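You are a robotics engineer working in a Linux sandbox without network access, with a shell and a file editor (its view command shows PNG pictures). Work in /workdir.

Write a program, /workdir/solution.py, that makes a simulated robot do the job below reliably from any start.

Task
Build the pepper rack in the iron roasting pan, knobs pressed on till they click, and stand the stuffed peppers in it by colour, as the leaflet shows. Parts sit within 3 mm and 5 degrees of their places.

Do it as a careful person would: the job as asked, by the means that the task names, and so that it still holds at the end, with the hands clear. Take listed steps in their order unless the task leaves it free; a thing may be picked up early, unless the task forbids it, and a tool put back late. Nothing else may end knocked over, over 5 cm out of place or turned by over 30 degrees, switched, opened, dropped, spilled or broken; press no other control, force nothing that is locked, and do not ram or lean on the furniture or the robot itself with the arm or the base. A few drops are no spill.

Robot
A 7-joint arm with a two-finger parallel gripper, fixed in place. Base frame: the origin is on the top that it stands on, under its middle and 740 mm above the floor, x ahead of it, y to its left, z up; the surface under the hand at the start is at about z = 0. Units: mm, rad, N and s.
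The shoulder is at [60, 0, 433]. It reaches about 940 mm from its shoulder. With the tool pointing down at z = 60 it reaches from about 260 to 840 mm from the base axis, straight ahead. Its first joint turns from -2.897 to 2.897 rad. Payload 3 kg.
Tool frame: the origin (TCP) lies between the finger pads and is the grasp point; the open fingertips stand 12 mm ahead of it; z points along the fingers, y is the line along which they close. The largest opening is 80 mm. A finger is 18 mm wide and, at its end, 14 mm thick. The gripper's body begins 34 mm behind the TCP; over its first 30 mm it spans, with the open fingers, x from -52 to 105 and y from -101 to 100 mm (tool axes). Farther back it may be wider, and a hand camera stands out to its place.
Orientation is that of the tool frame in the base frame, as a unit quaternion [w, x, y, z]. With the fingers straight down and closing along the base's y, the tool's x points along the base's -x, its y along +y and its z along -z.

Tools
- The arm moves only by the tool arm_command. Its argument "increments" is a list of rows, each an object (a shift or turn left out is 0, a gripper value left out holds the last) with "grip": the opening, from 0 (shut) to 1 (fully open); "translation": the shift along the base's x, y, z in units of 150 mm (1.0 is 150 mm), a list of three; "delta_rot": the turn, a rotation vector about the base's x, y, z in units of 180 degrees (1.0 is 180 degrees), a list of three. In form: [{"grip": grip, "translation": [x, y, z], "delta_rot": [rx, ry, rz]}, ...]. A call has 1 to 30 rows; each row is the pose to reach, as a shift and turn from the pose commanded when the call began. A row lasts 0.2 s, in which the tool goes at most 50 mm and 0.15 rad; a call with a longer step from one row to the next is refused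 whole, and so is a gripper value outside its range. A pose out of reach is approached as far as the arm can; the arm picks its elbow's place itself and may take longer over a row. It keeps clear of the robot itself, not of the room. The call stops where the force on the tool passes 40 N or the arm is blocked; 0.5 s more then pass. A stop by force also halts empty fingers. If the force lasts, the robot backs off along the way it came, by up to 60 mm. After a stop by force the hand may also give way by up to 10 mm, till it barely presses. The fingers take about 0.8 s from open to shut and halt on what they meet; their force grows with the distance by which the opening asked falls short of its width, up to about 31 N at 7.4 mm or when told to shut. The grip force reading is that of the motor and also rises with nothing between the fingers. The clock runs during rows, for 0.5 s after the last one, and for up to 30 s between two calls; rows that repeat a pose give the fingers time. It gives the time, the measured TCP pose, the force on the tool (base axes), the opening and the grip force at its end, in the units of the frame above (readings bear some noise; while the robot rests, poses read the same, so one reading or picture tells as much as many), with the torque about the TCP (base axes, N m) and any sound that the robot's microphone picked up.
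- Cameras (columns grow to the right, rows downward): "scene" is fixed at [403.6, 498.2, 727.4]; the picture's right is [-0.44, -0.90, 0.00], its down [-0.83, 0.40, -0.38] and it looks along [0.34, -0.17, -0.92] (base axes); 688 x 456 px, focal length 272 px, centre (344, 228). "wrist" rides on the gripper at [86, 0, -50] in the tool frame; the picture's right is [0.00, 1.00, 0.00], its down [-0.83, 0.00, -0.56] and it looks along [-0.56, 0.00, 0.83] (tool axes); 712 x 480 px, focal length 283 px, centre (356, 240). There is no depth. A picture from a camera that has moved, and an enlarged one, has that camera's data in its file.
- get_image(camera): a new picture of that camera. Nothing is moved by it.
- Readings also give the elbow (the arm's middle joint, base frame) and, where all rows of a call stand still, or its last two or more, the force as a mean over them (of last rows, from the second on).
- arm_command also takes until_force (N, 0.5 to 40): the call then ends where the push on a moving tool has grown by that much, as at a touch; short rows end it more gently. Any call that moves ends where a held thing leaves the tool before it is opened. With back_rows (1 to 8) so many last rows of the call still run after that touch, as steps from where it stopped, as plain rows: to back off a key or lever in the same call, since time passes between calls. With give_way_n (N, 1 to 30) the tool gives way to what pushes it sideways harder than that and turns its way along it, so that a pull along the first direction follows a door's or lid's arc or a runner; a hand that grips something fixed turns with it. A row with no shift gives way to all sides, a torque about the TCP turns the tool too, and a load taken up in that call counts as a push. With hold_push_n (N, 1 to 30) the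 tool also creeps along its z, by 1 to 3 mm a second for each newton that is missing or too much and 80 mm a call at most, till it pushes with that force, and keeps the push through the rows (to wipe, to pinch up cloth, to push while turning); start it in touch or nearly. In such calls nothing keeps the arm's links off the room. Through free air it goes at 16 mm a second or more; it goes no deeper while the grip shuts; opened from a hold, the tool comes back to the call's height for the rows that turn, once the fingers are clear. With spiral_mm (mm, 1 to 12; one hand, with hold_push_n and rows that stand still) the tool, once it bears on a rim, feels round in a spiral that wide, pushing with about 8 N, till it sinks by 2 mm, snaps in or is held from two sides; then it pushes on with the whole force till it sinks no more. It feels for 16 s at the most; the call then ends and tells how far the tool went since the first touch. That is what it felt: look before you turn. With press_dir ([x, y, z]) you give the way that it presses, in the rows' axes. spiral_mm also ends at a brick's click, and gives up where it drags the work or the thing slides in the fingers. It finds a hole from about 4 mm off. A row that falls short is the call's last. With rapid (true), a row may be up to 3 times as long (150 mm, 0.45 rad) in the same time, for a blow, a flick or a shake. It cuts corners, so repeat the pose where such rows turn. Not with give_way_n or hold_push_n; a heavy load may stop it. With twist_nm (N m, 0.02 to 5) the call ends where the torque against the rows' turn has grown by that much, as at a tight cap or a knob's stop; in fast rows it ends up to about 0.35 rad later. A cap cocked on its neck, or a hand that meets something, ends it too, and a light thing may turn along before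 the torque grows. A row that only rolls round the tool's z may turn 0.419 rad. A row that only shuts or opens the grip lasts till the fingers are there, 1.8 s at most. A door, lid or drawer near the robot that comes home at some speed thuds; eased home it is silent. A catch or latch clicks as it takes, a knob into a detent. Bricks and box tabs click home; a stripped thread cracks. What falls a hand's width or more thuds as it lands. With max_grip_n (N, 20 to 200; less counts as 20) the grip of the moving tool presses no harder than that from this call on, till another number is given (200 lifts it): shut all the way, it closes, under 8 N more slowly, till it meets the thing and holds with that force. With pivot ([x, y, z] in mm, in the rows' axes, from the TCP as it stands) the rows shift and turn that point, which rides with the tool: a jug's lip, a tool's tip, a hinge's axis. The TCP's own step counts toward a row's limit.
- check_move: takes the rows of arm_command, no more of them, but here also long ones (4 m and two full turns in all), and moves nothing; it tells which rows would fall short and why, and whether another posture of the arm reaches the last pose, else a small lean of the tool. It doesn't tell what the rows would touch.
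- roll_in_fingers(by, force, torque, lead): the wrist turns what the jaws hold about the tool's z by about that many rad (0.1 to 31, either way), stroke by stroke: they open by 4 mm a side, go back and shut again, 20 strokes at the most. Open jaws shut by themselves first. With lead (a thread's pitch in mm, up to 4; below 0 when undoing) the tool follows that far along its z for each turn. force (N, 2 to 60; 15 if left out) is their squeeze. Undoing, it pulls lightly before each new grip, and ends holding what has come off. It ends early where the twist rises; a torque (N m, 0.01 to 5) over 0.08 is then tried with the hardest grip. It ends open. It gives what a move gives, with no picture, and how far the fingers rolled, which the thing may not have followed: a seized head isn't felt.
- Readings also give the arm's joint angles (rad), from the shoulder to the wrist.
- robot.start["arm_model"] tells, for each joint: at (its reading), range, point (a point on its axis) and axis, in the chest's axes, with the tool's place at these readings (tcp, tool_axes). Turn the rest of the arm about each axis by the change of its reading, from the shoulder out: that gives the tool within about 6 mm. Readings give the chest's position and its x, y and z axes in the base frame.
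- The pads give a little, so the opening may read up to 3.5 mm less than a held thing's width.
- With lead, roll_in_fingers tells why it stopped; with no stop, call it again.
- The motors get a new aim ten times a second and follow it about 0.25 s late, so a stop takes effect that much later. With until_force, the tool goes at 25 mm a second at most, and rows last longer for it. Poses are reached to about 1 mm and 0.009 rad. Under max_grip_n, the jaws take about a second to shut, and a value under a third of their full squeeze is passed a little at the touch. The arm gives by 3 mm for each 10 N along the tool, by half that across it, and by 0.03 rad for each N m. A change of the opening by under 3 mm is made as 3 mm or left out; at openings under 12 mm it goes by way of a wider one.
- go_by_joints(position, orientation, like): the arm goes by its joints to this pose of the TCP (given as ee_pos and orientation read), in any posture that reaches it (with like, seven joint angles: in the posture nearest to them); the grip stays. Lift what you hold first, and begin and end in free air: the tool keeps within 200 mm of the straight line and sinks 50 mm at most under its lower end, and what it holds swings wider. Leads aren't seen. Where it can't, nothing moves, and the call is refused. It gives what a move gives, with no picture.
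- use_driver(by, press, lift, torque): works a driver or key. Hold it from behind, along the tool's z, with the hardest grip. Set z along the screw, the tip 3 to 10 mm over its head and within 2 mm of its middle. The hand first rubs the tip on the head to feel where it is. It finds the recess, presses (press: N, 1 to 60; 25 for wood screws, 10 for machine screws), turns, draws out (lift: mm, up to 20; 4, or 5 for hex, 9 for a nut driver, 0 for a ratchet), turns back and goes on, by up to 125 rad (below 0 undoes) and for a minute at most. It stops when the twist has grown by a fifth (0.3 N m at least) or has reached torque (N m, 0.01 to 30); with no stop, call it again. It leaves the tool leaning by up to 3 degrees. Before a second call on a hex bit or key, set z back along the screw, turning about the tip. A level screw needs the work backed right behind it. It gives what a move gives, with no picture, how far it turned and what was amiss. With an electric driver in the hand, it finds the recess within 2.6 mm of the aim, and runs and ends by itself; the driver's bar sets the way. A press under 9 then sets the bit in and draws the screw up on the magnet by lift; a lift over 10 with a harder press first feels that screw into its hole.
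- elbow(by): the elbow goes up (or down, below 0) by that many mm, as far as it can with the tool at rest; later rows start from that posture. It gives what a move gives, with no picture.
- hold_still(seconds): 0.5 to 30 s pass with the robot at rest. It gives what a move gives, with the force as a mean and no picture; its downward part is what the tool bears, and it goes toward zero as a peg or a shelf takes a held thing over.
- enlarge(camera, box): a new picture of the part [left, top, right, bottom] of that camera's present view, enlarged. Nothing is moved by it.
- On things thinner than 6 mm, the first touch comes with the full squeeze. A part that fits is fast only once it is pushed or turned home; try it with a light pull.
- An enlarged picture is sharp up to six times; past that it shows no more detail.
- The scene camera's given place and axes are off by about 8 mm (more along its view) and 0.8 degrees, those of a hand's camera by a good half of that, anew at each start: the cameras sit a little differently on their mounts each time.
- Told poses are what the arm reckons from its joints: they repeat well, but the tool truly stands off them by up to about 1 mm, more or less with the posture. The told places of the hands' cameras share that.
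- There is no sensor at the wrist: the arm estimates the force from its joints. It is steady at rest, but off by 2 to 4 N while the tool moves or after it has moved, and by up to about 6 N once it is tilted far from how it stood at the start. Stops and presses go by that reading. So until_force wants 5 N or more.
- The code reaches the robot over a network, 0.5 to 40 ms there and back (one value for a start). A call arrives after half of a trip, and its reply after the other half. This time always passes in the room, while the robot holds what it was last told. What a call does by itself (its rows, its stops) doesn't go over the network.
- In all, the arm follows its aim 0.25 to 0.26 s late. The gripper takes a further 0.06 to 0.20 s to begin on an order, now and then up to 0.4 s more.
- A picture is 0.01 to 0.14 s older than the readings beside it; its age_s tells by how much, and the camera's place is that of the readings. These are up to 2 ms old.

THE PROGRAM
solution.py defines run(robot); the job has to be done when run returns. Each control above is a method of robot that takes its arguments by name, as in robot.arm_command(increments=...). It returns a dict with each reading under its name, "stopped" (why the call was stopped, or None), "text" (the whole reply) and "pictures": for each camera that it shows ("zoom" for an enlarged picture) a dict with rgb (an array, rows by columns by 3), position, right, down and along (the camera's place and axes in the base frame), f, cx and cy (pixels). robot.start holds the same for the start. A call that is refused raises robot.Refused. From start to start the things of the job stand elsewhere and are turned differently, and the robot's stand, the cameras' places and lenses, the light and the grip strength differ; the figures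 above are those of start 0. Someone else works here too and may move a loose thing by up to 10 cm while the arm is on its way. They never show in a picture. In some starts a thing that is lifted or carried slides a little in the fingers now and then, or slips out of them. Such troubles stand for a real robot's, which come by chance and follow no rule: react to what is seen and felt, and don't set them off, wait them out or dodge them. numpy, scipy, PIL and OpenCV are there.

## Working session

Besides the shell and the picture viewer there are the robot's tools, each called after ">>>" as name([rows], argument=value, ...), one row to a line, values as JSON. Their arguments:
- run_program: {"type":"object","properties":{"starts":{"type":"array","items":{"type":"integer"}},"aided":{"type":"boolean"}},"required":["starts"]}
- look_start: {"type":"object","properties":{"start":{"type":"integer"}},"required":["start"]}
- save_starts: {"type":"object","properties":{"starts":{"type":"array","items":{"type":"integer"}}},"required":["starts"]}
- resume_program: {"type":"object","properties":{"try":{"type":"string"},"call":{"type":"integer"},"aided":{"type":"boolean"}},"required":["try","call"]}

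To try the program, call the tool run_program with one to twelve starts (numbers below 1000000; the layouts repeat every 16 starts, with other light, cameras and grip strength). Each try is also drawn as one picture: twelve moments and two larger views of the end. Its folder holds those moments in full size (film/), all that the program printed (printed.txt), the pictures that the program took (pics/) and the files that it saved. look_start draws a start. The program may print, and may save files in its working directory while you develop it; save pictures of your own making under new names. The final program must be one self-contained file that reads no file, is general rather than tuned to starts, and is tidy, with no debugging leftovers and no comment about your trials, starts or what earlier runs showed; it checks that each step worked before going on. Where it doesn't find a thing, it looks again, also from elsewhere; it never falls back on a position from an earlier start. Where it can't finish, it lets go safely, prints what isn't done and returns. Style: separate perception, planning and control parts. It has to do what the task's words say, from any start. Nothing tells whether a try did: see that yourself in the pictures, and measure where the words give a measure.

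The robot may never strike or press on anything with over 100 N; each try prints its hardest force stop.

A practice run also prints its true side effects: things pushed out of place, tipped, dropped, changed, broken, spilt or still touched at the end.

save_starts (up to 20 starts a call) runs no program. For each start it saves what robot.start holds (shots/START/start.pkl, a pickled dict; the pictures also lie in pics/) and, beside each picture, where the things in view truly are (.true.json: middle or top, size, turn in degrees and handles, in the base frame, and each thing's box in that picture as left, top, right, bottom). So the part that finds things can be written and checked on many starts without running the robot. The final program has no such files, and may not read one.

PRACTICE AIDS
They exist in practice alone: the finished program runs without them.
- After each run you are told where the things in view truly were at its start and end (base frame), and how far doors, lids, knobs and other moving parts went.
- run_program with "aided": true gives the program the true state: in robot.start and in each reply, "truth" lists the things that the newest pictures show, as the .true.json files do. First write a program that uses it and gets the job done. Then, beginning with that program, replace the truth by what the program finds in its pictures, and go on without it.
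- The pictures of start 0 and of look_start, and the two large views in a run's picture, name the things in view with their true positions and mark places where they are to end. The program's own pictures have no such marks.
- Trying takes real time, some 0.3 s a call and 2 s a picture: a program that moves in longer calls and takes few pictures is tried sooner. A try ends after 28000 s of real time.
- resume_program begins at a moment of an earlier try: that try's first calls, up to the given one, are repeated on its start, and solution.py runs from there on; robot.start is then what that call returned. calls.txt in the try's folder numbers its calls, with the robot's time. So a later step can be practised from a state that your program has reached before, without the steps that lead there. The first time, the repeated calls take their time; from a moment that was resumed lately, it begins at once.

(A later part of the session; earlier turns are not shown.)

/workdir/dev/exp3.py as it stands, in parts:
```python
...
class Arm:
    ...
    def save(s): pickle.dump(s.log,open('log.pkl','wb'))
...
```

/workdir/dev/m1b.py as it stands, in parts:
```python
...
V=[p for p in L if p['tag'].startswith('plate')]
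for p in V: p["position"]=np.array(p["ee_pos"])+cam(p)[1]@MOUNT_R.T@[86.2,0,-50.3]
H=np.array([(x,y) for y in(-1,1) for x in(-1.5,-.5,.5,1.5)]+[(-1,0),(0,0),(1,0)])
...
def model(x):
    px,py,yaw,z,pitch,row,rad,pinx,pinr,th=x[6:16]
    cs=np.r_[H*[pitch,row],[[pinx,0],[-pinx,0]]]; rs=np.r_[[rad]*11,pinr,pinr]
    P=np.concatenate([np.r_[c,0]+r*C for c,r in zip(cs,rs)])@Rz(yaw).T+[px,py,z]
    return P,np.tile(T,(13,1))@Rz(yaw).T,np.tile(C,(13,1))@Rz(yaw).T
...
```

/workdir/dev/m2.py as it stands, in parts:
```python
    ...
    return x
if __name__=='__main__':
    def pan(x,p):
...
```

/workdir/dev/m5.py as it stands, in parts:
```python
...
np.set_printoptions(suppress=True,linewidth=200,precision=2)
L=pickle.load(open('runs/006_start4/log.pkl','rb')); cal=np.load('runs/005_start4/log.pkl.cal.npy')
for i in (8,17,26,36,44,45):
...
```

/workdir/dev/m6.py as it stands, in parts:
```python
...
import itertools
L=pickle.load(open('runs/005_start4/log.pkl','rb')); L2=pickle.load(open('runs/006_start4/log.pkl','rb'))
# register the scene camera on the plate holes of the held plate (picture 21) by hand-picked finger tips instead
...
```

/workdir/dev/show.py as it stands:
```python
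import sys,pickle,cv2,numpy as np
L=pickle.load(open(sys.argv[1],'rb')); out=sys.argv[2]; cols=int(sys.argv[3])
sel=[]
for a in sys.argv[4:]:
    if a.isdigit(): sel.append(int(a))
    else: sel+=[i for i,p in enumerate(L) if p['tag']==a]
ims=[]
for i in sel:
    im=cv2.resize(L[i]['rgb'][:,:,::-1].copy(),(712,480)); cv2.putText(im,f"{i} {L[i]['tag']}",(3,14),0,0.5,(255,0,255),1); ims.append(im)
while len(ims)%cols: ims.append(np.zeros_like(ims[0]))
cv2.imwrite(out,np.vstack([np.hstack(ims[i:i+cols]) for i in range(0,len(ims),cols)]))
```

```bash
mkdir -p /workdir/src && cd /workdir && cat > src/00_head.py <<'E'
"""Build the pepper rack in the roasting pan and stand the stuffed peppers in it.

The leaflet's steps: two legs into the pan's slots, the holed plate onto their pins, a knob pressed
onto each pin, then the yellow peppers into the middle row, the green ones into the inner holes of
the outer rows and the red ones into the corners.

Units are mm, rad and N. A pose is a 4x4 matrix, in the base frame unless it is said otherwise.
Parts of the program: geometry, the things of the job, perception, planning, control, the job.
"""
import copy
from dataclasses import dataclass, field

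import cv2
import numpy as np
from scipy import ndimage
from scipy.optimize import least_squares
from scipy.spatial.transform import Rotation


class Setback(Exception):
    """A step did not work out; it may be tried again after a fresh look."""


E
cat > src/10_geometry.py <<'E'
# ======================================================================================= geometry

inverse = np.linalg.inv
norm = np.linalg.norm
POINTING_DOWN = np.diag([-1.0, 1.0, -1.0])


def frame(position=(0, 0, 0), turn=(0, 0, 0)):
    """The pose with this origin and rotation vector."""
    pose = np.eye(4)
    pose[:3, :3] = Rotation.from_rotvec(turn).as_matrix()
    pose[:3, 3] = position
    return pose


def level(x=0.0, y=0.0, z=0.0, yaw=0.0):
    """An upright pose."""
    return frame((x, y, z), (0, 0, yaw))


def raised(pose, height):
    return level(z=height) @ pose


def transform(pose, points):
    """Points (M, 3) under one pose, or under each of a stack of poses."""
    moved = np.asarray(points, float) @ np.swapaxes(pose[..., :3, :3], -1, -2)
    return moved + (pose[:3, 3] if pose.ndim == 2 else pose[:, None, :3, 3])


def turn_between(start, end):
    """The rotation vector that takes one pose's axes to another's."""
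    return Rotation.from_matrix(end[..., :3, :3] @ np.swapaxes(start[..., :3, :3], -1, -2)).as_rotvec()


def yaw_of(pose):
    return np.arctan2(pose[1, 0], pose[0, 0])


def tilt_of(pose):
    return np.arccos(np.clip(pose[2, 2], -1, 1))


def tool_pose(position, heading, lean=0.0, roll=0.0):
    """A tool pose, or a stack of them. The hand camera looks towards the heading, and a lean
    below zero raises it."""
    angles = np.stack(np.broadcast_arrays(heading, np.negative(lean), roll), -1)
    pose = np.zeros(angles.shape[:-1] + (4, 4))
    pose[..., :3, :3] = Rotation.from_euler("ZYX", angles).as_matrix() @ POINTING_DOWN
    pose[..., :3, 3] = position
    pose[..., 3, 3] = 1
    return pose


def tool_angles(pose):
    """Heading, lean and roll of a tool pose, or of a stack of them."""
    heading, pitch, roll = Rotation.from_matrix(pose[..., :3, :3] @ POINTING_DOWN).as_euler("ZYX").T
    return heading, -pitch, roll


def wrap(angle, middle=0.0):
    return (angle - middle + np.pi) % (2 * np.pi) - np.pi + middle


def grid(centre, radius, step):
    """The points of a square grid that lie within a circle."""
    ticks = np.arange(-(radius // step), radius // step + 1) * step
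    offsets = np.stack(np.meshgrid(ticks, ticks), -1).reshape(-1, 2)
    return offsets[norm(offsets, axis=1) <= radius] + np.asarray(centre[:2])


def outline(half_x, half_y, corner, z):
    """The vertices of a level rounded rectangle, counter-clockwise."""
    angles = np.linspace(0, 2 * np.pi, 48, endpoint=False) + np.pi / 48
    rays = np.stack([np.cos(angles), np.sin(angles)], 1)
    points = np.sign(rays) * [half_x - corner, half_y - corner] + corner * rays
    return np.c_[points, np.full(len(points), z)]


def circle(radius, z, centre=(0, 0)):
    return outline(radius, radius, radius, z) + [centre[0], centre[1], 0]


def along(loop, count, measure=None):
    """Evenly spaced points on a closed polygon, with their unit tangents. The spacing is taken on
    `measure`, the same polygon in other coordinates, where that is given."""
    measure = loop if measure is None else measure
    lengths = norm(np.roll(measure, -1, 0) - measure, axis=1) + 1e-9
    ends = np.cumsum(lengths)
    stations = (np.arange(count) + 0.5) * ends[-1] / count
    side = np.searchsorted(ends, stations)
    steps = (np.roll(loop, -1, 0) - loop)[side]
    points = loop[side] + steps * (1 - (ends[side] - stations) / lengths[side])[:, None]
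    return points, steps / (norm(steps, axis=1, keepdims=True) + 1e-9)


def turned_body(profile):
    """Surface points of a round body from its (height, radius) profile."""
    return np.concatenate([circle(radius, height) for height, radius in profile])


class Block:
    """A box with rounded upright edges: the stand-in for a solid in tests of clearance."""

    def __init__(self, xs, ys, zs, corner=0.0, pose=np.eye(4)):
        spans = np.sort([xs, ys, zs], axis=1)
        self.half = (spans[:, 1] - spans[:, 0]) / 2
        self.pose = pose @ frame(spans.mean(1))
        self.corner = corner

    def under(self, pose):
        block = copy.copy(self)
        block.pose = pose @ self.pose
        return block

    def distance(self, points):
        local = np.abs((points - self.pose[:3, 3]) @ self.pose[:3, :3]) - self.half
        x, y = local[..., 0] + self.corner, local[..., 1] + self.corner
        side = np.hypot(np.maximum(x, 0), np.maximum(y, 0)) + np.minimum(np.maximum(x, y), 0) - self.corner
        end = local[..., 2]
        return np.hypot(np.maximum(side, 0), np.maximum(end, 0)) + np.minimum(np.maximum(side, end), 0)

    def surface(self, spacing):
        ticks = [np.linspace(-half, half, int(np.ceil(2 * half / spacing)) + 1) for half in self.half]
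        points = np.stack(np.meshgrid(*ticks), -1).reshape(-1, 3)
        points = points[np.isclose(np.abs(points), self.half).any(1)]
        core = np.clip(points[:, :2], self.corner - self.half[:2], self.half[:2] - self.corner)
        beyond = points[:, :2] - core
        points[:, :2] = core + beyond * np.minimum(1, self.corner / (norm(beyond, axis=1, keepdims=True) + 1e-9))
        return transform(self.pose, points)


def post(radius, zs, x=0.0, y=0.0):
    return Block((x - radius, x + radius), (y - radius, y + radius), zs, corner=radius)


E
cat > dev/meas2.py <<'E'
# measuring dimensions with a parametric model
import sys; sys.path.insert(0,'dev')
exec(open('src/00_head.py').read()+open('src/10_geometry.py').read())
import pickle
np.set_printoptions(suppress=True,linewidth=200,precision=3)
MR=Rotation.from_rotvec([-0.4676,-0.4682,1.5196]).as_matrix()
def campose(p):
    T=np.eye(4); T[:3,:3]=Rotation.from_matrix(np.array([p['right'],p['down'],p['along']]).T).as_matrix(); T[:3,3]=p['position']; return T
def toolpose(p):
    T=campose(p); T[:3,:3]=T[:3,:3]@MR.T; T[:3,3]=p['ee_pos']; return T
M0=frame((86.1,-0.2,-50.6),[-0.4676,-0.4682,1.5196])
def proj(p,M,X):
    c=transform(inverse(toolpose(p)@M),X); return p['f']*c[:,:2]/c[:,2:]+[p['cx']-.5,p['cy']-.5]
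def edges(p,uv,n,reach,cue=None):
    s=np.arange(-reach-3,reach+3.01,0.5); t=n[:,::-1]*[1,-1]; img=p['rgb'].astype(np.float32)
    prof=sum(cv2.remap(img,*np.moveaxis((uv[:,None]+s[None,:,None]*n[:,None]+k*t[:,None]).astype(np.float32),-1,0).copy(),cv2.INTER_CUBIC,borderMode=cv2.BORDER_REPLICATE) for k in(-1,0,1))/3
    g=ndimage.gaussian_filter1d(prof,1.8,axis=1,order=1)*2/(prof.mean(1,keepdims=True)+10)
    g=norm(g,axis=2) if cue is None else -g@cue
    w=g*np.exp(-.5*(s/reach)**2); w[:,:5]=0; w[:,-5:]=0
    pk=(g>=np.roll(g,1,1))&(g>np.roll(g,-1,1)); w=w*pk; i=np.clip(w.argmax(1),1,len(s)-2); r=np.arange(len(uv))
    a,b,c=g[r,i-1],g[r,i],g[r,i+1]; off=s[i]+.25*(a-c)/np.minimum(a-2*b+c,-1e-9)
    h,wd=img.shape[:2]
    return uv+off[:,None]*n,(w.max(1)>0.012)&(uv>4).all(1)&(uv[:,0]<wd-4)&(uv[:,1]<h-4)
def pfit(V,model,x,sig,reaches,cue=None,mount=None,show=True):
    """model(x,p,M,sel)-> pts,tangents,sel"""
    x0=x.copy(); mount=mount or (lambda x:M)
    for reach in reaches:
        O=[]
        for p in V:
            Mx=mount(x); P,T,sel=model(x,p,Mx,None); uv=proj(p,Mx,P); t=proj(p,Mx,P+.05*T)-uv; t/=norm(t,axis=1,keepdims=True)+1e-12; n=np.c_[-t[:,1],t[:,0]]
            sc=p['f']/norm(P.mean(0)-p['position']); q,ok=edges(p,uv,n,max(2,reach*sc),cue); O.append((p,q[ok],n[ok],ok,sel,sc))
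        def f(y): return np.r_[np.concatenate([((proj(p,mount(y),model(y,p,mount(y),sel)[0][ok])-q)*n).sum(1) for p,q,n,ok,sel,sc in O]),(y-x0)/sig*.5]
        r=least_squares(f,x,loss='cauchy',f_scale=max(.5,reach/3),x_scale='jac',diff_step=1e-6); x=r.x
    print(x,np.median(abs(r.fun)).round(3)); k=0
    for p,q,n,ok,sel,sc in O:
        e=r.fun[k:k+len(q)]; k+=len(q); g=abs(e)<2
        if show and g.sum()>5: print('  ',p['tag'],len(q),(abs(e)<1).mean().round(2),np.median(abs(e)).round(3),np.linalg.lstsq(np.c_[n,np.ones(len(n))][g],e[g]/sc,rcond=None)[0].round(2))
    return x
def silhouette(cloud,p,Mx,sel,count=80):
    if sel is None:
        uv=proj(p,Mx,cloud); idx=cv2.convexHull(uv.astype(np.float32),clockwise=True,returnPoints=False)[:,0]; sel=(idx,uv[idx])
    P,T=along(cloud[sel[0]],count,sel[1]); return P,T,sel
def overlay(V,model,x,mount,out,cols=3):
    ims=[]
    for p in V:
        im=p['rgb'][:,:,::-1].copy(); uv=proj(p,mount,model(x,p,mount,None)[0])
        for u in uv: cv2.circle(im,tuple((u*16).astype(int).tolist()),12,(255,255,0),-1,cv2.LINE_AA,4)
        ims.append(cv2.resize(im,(712,480)))
    while len(ims)%cols: ims.append(0*ims[0])
    cv2.imwrite(out,np.vstack([np.hstack(ims[i:i+cols]) for i in range(0,len(ims),cols)]))
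H=[(x,y) for y in(-44,44) for x in(-75,-25,25,75)]+[(-50,0),(0,0),(50,0)]
def plate(x,p,Mx,sel):
    T=level(x[6],x[7],x[9],x[8]); P=[];Tn=[]
    for h in H:
        a,b=along(circle(x[10],0,h)[::-1],32); P.append(a);Tn.append(b)
    P=transform(T,np.concatenate(P)); Tn=np.concatenate(Tn)@T[:3,:3].T
    if sel is None:
        d=(toolpose(p)@Mx)[:3,3]-P; sel=(np.c_[Tn[:,1],-Tn[:,0]]*d[:,:2]).sum(1)/d[:,2]<0.1
    return P[sel],Tn[sel],sel
if __name__=='__main__':
    L=pickle.load(open('runs/005_start4/log.pkl','rb')); V=[p for p in L if p['tag'].startswith('plate')]
    cal=np.load('runs/005_start4/log.pkl.cal.npy'); mt=lambda x:M0@frame(x[:3],x[3:6])
    for cue in (None,np.array([0,0,1.])):
        x=pfit(V,plate,np.r_[cal,392.3,-153.9,-2.353,24.5,15.5],np.r_[[5]*3,[.02]*3,10,10,1,1,1],(2,1,.7),cue,mt)
    np.save('dev/mount4.npy',mt(x)); print(mt(x)[:3,3])
E
python3 dev/meas2.py
```

```text
[  -0.126   -1.061    3.898   -0.003    0.003   -0.021  392.554 -153.307   -2.339   23.795   15.619] 0.22
   plate 211 1.0 0.27 [-0.05 -0.09 -0.3 ]
   platez 211 1.0 0.149 [-0.07 -0.08 -0.06]
   plate 188 1.0 0.253 [ 0.02  0.12 -0.16]
   platez 182 1.0 0.201 [0.02 0.14 0.05]
   plate 190 1.0 0.237 [-0.07 -0.21 -0.2 ]
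   platez 190 0.99 0.391 [-0.05 -0.18  0.05]
   plate 199 1.0 0.187 [ 0.   -0.07 -0.16]
   platez 199 1.0 0.137 [ 0.03 -0.07  0.07]
   plate 185 1.0 0.175 [ 0.02  0.06 -0.09]
   platez 167 0.99 0.368 [0.03 0.03 0.13]
   plate 204 1.0 0.198 [ 0.03  0.1  -0.21]
   platez 204 1.0 0.217 [0.04 0.06 0.07]
[  -0.132   -1.052    3.914   -0.003    0.004   -0.022  392.551 -153.309   -2.338   23.806   15.614] 0.221
   plate 211 1.0 0.285 [-0.05 -0.09 -0.32]
   platez 211 1.0 0.152 [-0.07 -0.08 -0.06]
   plate 188 1.0 0.261 [ 0.02  0.12 -0.17]
   platez 182 1.0 0.199 [0.01 0.14 0.06]
   plate 190 1.0 0.22 [-0.06 -0.2  -0.2 ]
   platez 190 0.99 0.396 [-0.05 -0.18  0.06]
   plate 199 1.0 0.198 [ 0.01 -0.07 -0.17]
   platez 199 1.0 0.128 [ 0.03 -0.07  0.07]
   plate 185 1.0 0.164 [ 0.02  0.05 -0.09]
   platez 167 0.98 0.372 [0.03 0.03 0.13]
   plate 204 1.0 0.204 [ 0.03  0.1  -0.22]
   platez 204 1.0 0.216 [0.04 0.06 0.07]
[ 84.768  -0.334 -46.772]
```

```bash
cd /workdir && sed -i 's/img=p\[.rgb.\].astype(np.float32)$/img=255*(p["rgb"].astype(np.float32)\/255)**GAM/; s/^MR=/import os; GAM=float(os.environ.get("GAM",1))\nMR=/' dev/meas2.py && for g in 1.6 2.2; do GAM=$g python3 dev/meas2.py | tail -14; done; python3 dev/show.py runs/005_start4/log.pkl m0.png 3 22 26 34 37 16 35
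```

```text
[  -0.135   -1.02     3.932   -0.003    0.005   -0.027  392.533 -153.278   -2.334   23.906   15.734] 0.174
   plate 211 1.0 0.177 [-0.06 -0.06 -0.22]
   platez 211 1.0 0.141 [-0.08 -0.06 -0.04]
   plate 188 1.0 0.177 [ 0.02  0.12 -0.11]
   platez 182 1.0 0.214 [0.02 0.13 0.05]
   plate 189 1.0 0.185 [-0.06 -0.2  -0.16]
   platez 189 0.99 0.38 [-0.05 -0.19  0.04]
   plate 198 1.0 0.145 [ 0.   -0.05 -0.14]
   platez 198 1.0 0.127 [ 0.03 -0.06  0.04]
   plate 185 1.0 0.132 [ 0.02  0.06 -0.07]
   platez 167 0.99 0.292 [0.02 0.03 0.1 ]
   plate 204 1.0 0.142 [ 0.04  0.1  -0.16]
   platez 204 1.0 0.181 [0.05 0.06 0.05]
[ 84.731  -0.337 -46.776]
[  -0.137   -0.999    3.969   -0.003    0.006   -0.029  392.523 -153.263   -2.331   23.923   15.822] 0.147
   plate 211 1.0 0.098 [-0.07 -0.04 -0.13]
   platez 211 1.0 0.135 [-0.08 -0.04 -0.03]
   plate 188 1.0 0.129 [ 0.01  0.12 -0.06]
   platez 182 1.0 0.22 [0.02 0.13 0.03]
   plate 189 1.0 0.181 [-0.07 -0.19 -0.12]
   platez 189 1.0 0.384 [-0.05 -0.2   0.01]
   plate 197 1.0 0.113 [-0.   -0.04 -0.1 ]
   platez 197 1.0 0.137 [ 0.03 -0.06  0.02]
   plate 185 1.0 0.118 [ 0.02  0.07 -0.06]
   platez 167 1.0 0.224 [0.01 0.02 0.07]
   plate 204 1.0 0.096 [ 0.06  0.1  -0.11]
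   platez 204 1.0 0.164 [0.05 0.06 0.04]
[ 84.693  -0.338 -46.757]
```

View /workdir/m0.png

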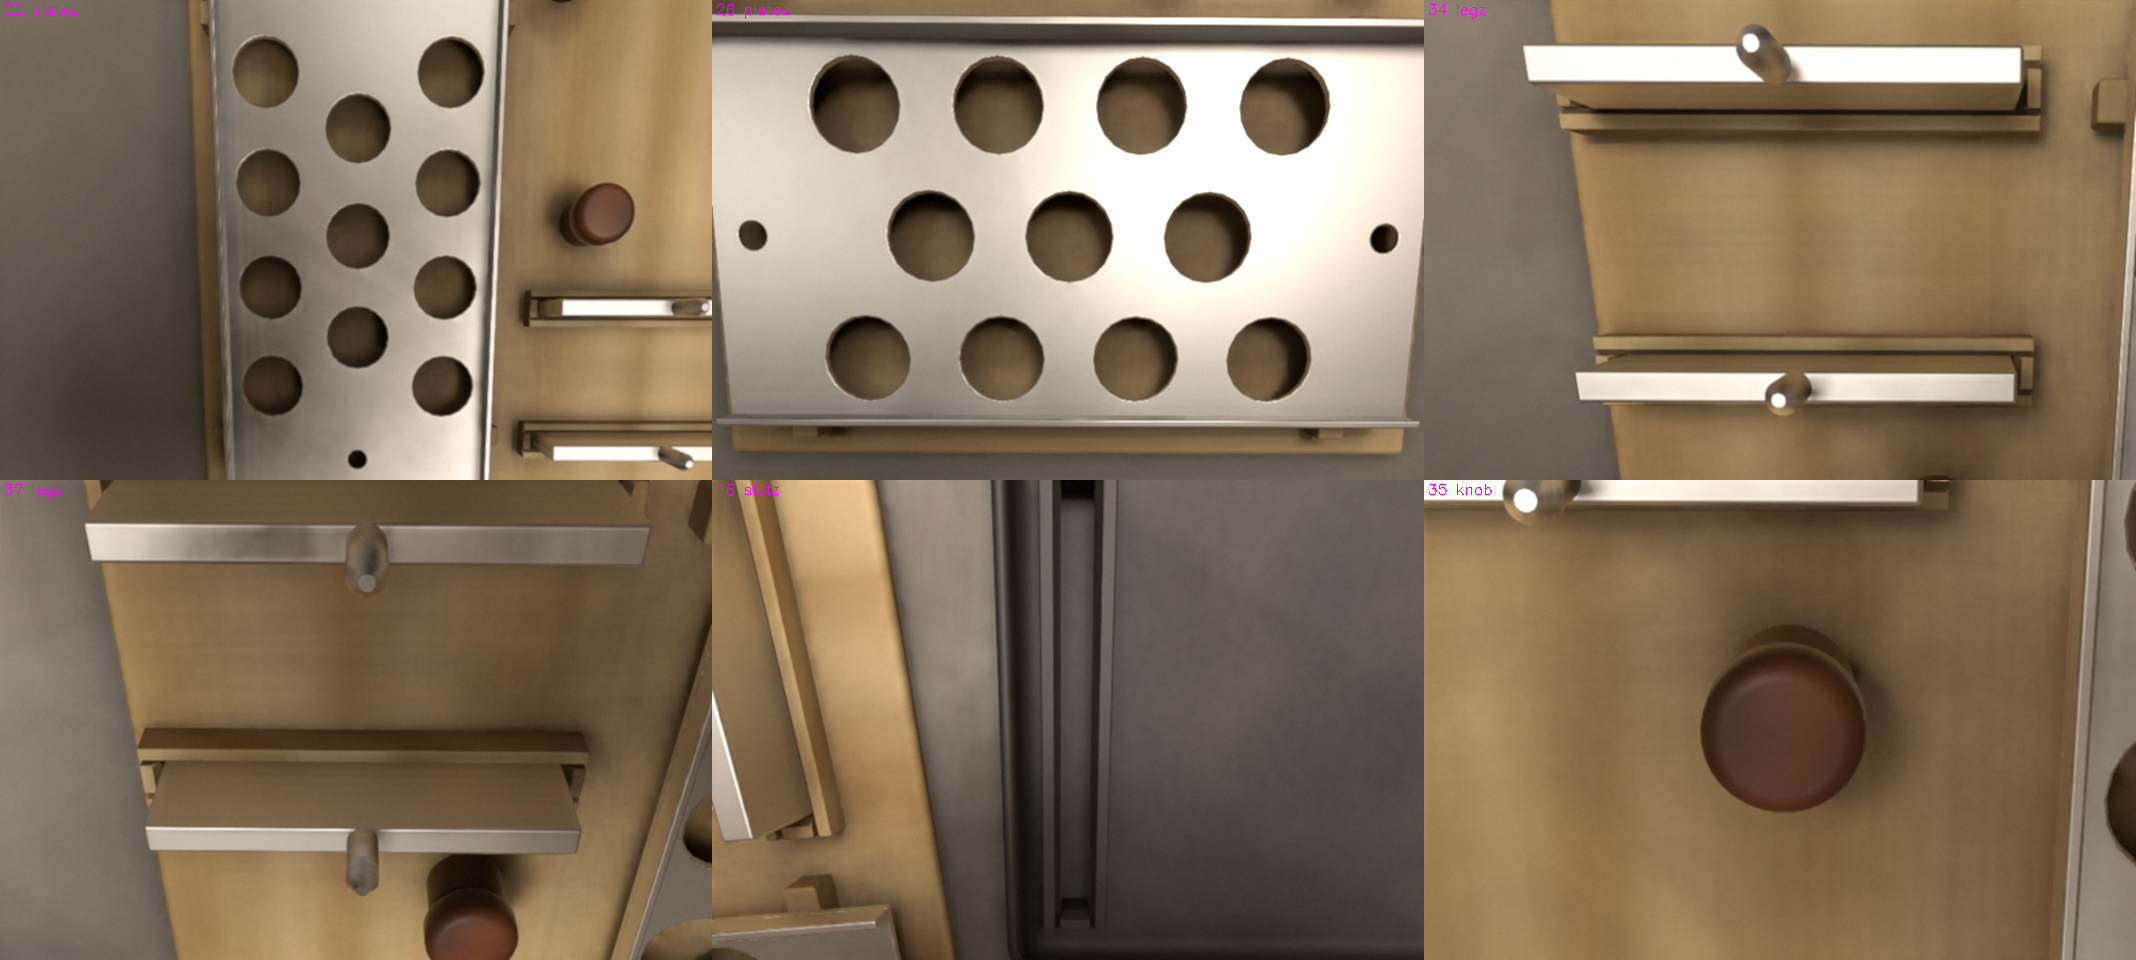

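```bash
cd /workdir && cat > dev/m7.py <<'E'
import os; os.environ['GAM']='2.2'
import sys; sys.path.insert(0,'dev')
import meas2; from meas2 import *
L=pickle.load(open('runs/005_start4/log.pkl','rb')); K=pickle.load(open('runs/006_start4/log.pkl','rb'))
V=[p for p in L if p['tag'] in('plate','platez','leg')]+[K[18]]
mt=lambda x:M0@frame(x[:3],x[3:6]); B=np.array([0,0,1.])
x=pfit(V,plate,np.r_[0,-1,3.9,-.003,.003,-.005,392.3,-153.9,-2.353,24.5,15.8],np.r_[[5]*3,[.02]*3,10,10,1,1,1],(2,1,.7),B,mt)
M=meas2.M=mt(x); np.save('dev/mount4.npy',M)
def knob(x,p,Mx,sel):
    cap=turned_body([(x[3],x[2]-1),(x[3]+1.5,x[2]),(x[4],x[2])]+[(x[4]+(x[5]-x[4])*np.sin(a),x[6]+(x[2]-x[6])*np.cos(a)) for a in np.linspace(.25,np.pi/2,6)])
    body=turned_body([(0,x[7]),(x[3],x[7])])
    T=level(x[0],x[1],8); out=[]
    if sel is None:
        sel=[]
        hull=[cv2.convexHull(proj(p,Mx,transform(T,c)).astype(np.float32)) for c in(cap,body)]
        for k,c in enumerate((cap,body)):
            P,Tn,s=silhouette(transform(T,c),p,Mx,None,60); keep=np.array([cv2.pointPolygonTest(hull[1-k],tuple(u),True)<-1 for u in proj(p,Mx,P).tolist()]); sel.append((s,keep))
    for c,(s,keep) in zip((cap,body),sel):
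        P,Tn,_=silhouette(transform(T,c),p,Mx,s,60); out.append((P[keep],Tn[keep]))
    return np.concatenate([o[0] for o in out]),np.concatenate([o[1] for o in out]),sel
V=[p for p in L if p['tag']=='knob']+[K[27]]
x=pfit(V,knob,np.array([303.9,-76.4,14,17,26,32,8,12.]),np.array([9,9,1,3,3,.5,3,2]),(3,1.5,1,.7),None)
overlay(V[:6],knob,x,M,'m0.png')
def pan(x,p,Mx,sel):
    c=np.concatenate([outline(x[3],x[4],x[5],x[6]),outline(x[3]-x[7],x[4]-x[7],x[5]-x[7],0),outline(x[3]-x[8],x[4]-x[8],x[5]-x[8],20)])
    return silhouette(transform(level(x[0],x[1],0,x[2]),c),p,Mx,sel,150)
V=[p for p in L if p['tag'] in('pan','panz','slot')]+[K[0],K[3]]
x=pfit(V,pan,np.array([531,132.3,-2.443,135,80,12,17,4,1.5]),np.array([9,9,1,1,1,3,3,5,2]),(3,1.5,1,.7),-np.ones(3)/3)
E
python3 dev/m7.py
```

```text
[  -0.362   -1.247    3.451   -0.004   -0.002   -0.002  392.551 -153.19    -2.36    24.713   15.833] 0.202
   plate 211 1.0 0.106 [-0.16 -0.08 -0.12]
   platez 211 1.0 0.234 [-0.18 -0.08 -0.02]
   plate 188 1.0 0.157 [ 0.07  0.16 -0.04]
   platez 182 1.0 0.329 [0.08 0.17 0.05]
   plate 190 1.0 0.184 [-0.01 -0.2  -0.1 ]
   platez 190 0.97 0.363 [ 0.01 -0.21  0.04]
   plate 198 1.0 0.093 [-0.05  0.02 -0.09]
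   platez 198 1.0 0.147 [-0.02  0.    0.03]
   plate 185 1.0 0.149 [ 0.08  0.06 -0.03]
   platez 167 0.99 0.302 [0.08 0.03 0.09]
   plate 203 1.0 0.102 [-0.01  0.12 -0.1 ]
   platez 203 1.0 0.188 [-0.02  0.07  0.05]
   leg 181 0.99 0.279 [ 0.44  0.19 -0.08]
   leg 173 0.84 0.305 [ 0.4   0.45 -0.45]
   leg 178 0.98 0.161 [-0.04  0.03 -0.18]
   leg 158 0.99 0.203 [-0.13  0.1  -0.28]
   leg 124 0.98 0.206 [-0.02  0.09 -0.04]
   leg 171 0.83 0.524 [ 0.1  -0.37 -0.4 ]
   platehover 145 0.81 0.498 [-0.29  0.09 -0.18]
[303.694 -76.516  13.975  20.079  27.886  33.022   8.613  11.865] 0.652
   knob 64 0.62 0.799 [0.14 0.12 0.04]
   knob 74 0.66 0.577 [0.02 0.   0.05]
   knob 64 0.91 0.275 [-0.02 -0.03 -0.  ]
   knob 65 0.89 0.501 [-0.12  0.01 -0.01]
   knob 69 0.26 1.47 [-0.1   0.36 -0.07]
   knob 73 0.58 0.737 [ 0.12  0.12 -0.04]
   knobhover 72 0.64 0.765 [ 0.29 -0.12  0.26]
[531.181 132.688  -2.449 135.155  80.024  12.47   16.224   1.284   3.219] 0.278
   pan 117 1.0 0.157 [ 0.14  0.17 -0.15]
   panz 82 1.0 0.165 [ 0.1  -0.05 -0.07]
   pan 83 0.86 0.44 [-0.36  1.11 -0.36]
   panz 62 0.81 0.655 [-3.560e+09  3.924e+10 -1.243e+10]
   pan 113 1.0 0.1 [-0.    0.12 -0.03]
   panz 79 1.0 0.104 [-0.07 -0.04  0.04]
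   pan 117 0.81 0.223 [ 0.3  -0.04 -0.19]
   panz 33 1.0 0.291 [ 0.22  0.55 -0.43]
   pan 134 0.91 0.274 [-0.37  0.08 -0.11]
   panz 54 0.76 0.382 [-0.33  0.46 -0.4 ]
   pan 128 0.98 0.294 [-0.13 -0.42 -0.12]
   panz 92 0.84 0.716 [-0.08 -0.39 -0.02]
   slot 60 1.0 0.393 [-0.16 -0.48  0.27]
   slot 146 0.83 0.249 [0.11 0.34 0.18]
   leghover 64 0.58 0.963 [0.17 0.3  0.61]
   legheld 71 0.61 0.928 [-0.11  0.37  0.55]
```

View /workdir/m0.png

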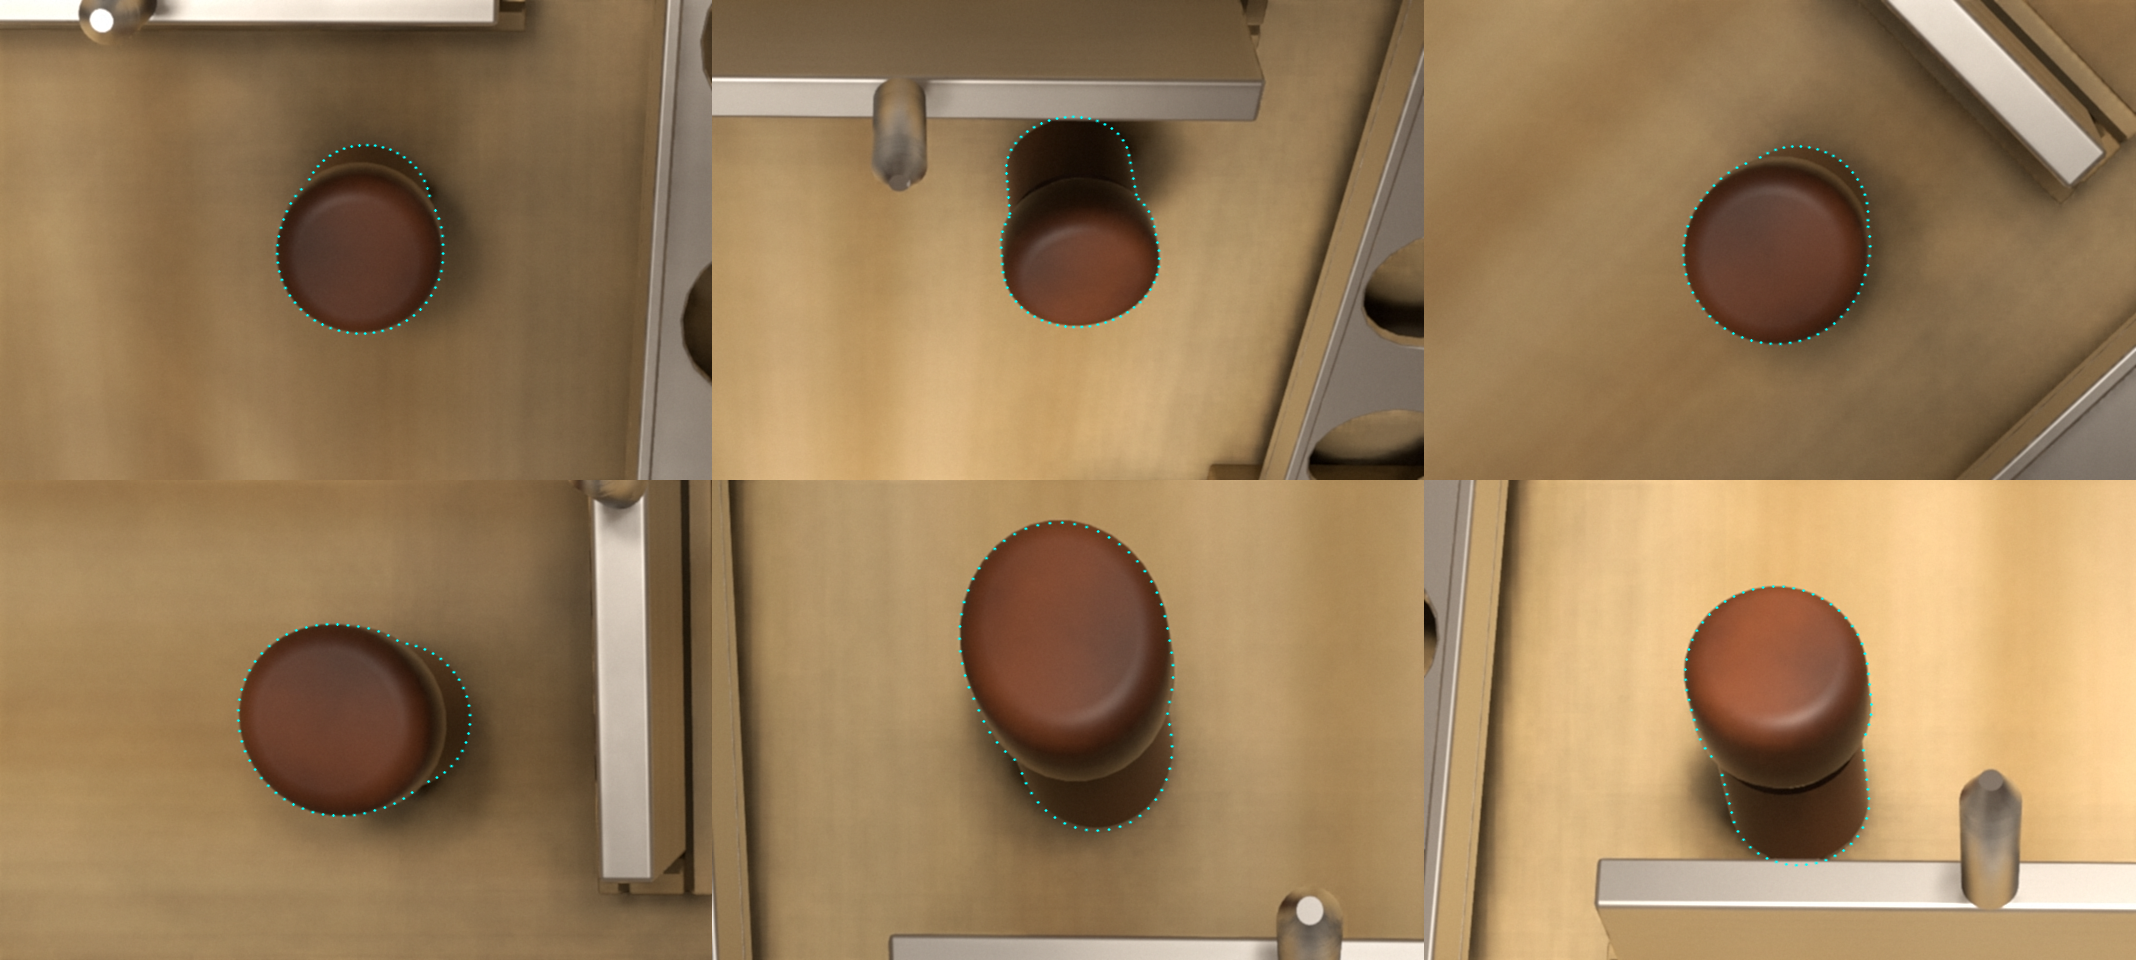

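```bash
cd /workdir && df -h . | tail -1; ls runs/006_start4 runs/006_start4/pics | head -24; du -sh runs/006_start4/*; cat runs/006_start4/calls.txt | head -8 | cut -c1-200; cat runs/006_start4/pics/002*.json | head -c 700
```

```text
/dev/vda        252G  1.7G   80G   3% /
runs/006_start4:
calls.txt
film
film.png
log.pkl
pics
printed.txt
solution.py

runs/006_start4/pics:
000_scene.json
000_scene.png
000_wrist.json
000_wrist.png
002_wrist.json
002_wrist.png
004_wrist.json
004_wrist.png
007_wrist.json
007_wrist.png
009_wrist.json
009_wrist.png
013_wrist.json
013_wrist.png
4.0K	runs/006_start4/calls.txt
2.6M	runs/006_start4/film
1.5M	runs/006_start4/film.png
45M	runs/006_start4/log.pkl
19M	runs/006_start4/pics
16K	runs/006_start4/printed.txt
8.0K	runs/006_start4/solution.py
1 2.4 s arm_command
2 2.4 s get_image
3 4.0 s arm_command
4 4.0 s get_image
5 5.3 s arm_command
6 5.3 s get_image
7 7.4 s arm_command
8 7.5 s get_image
{"position": [299.2, 87.6, 150.3], "right": [0.7053, 0.709, 0.0011], "down": [0.5852, -0.583, 0.5636], "along": [0.4002, -0.3969, -0.8261], "f": 282.8, "cx": 356.0, "cy": 240.0, "age_s": 0.016}
```

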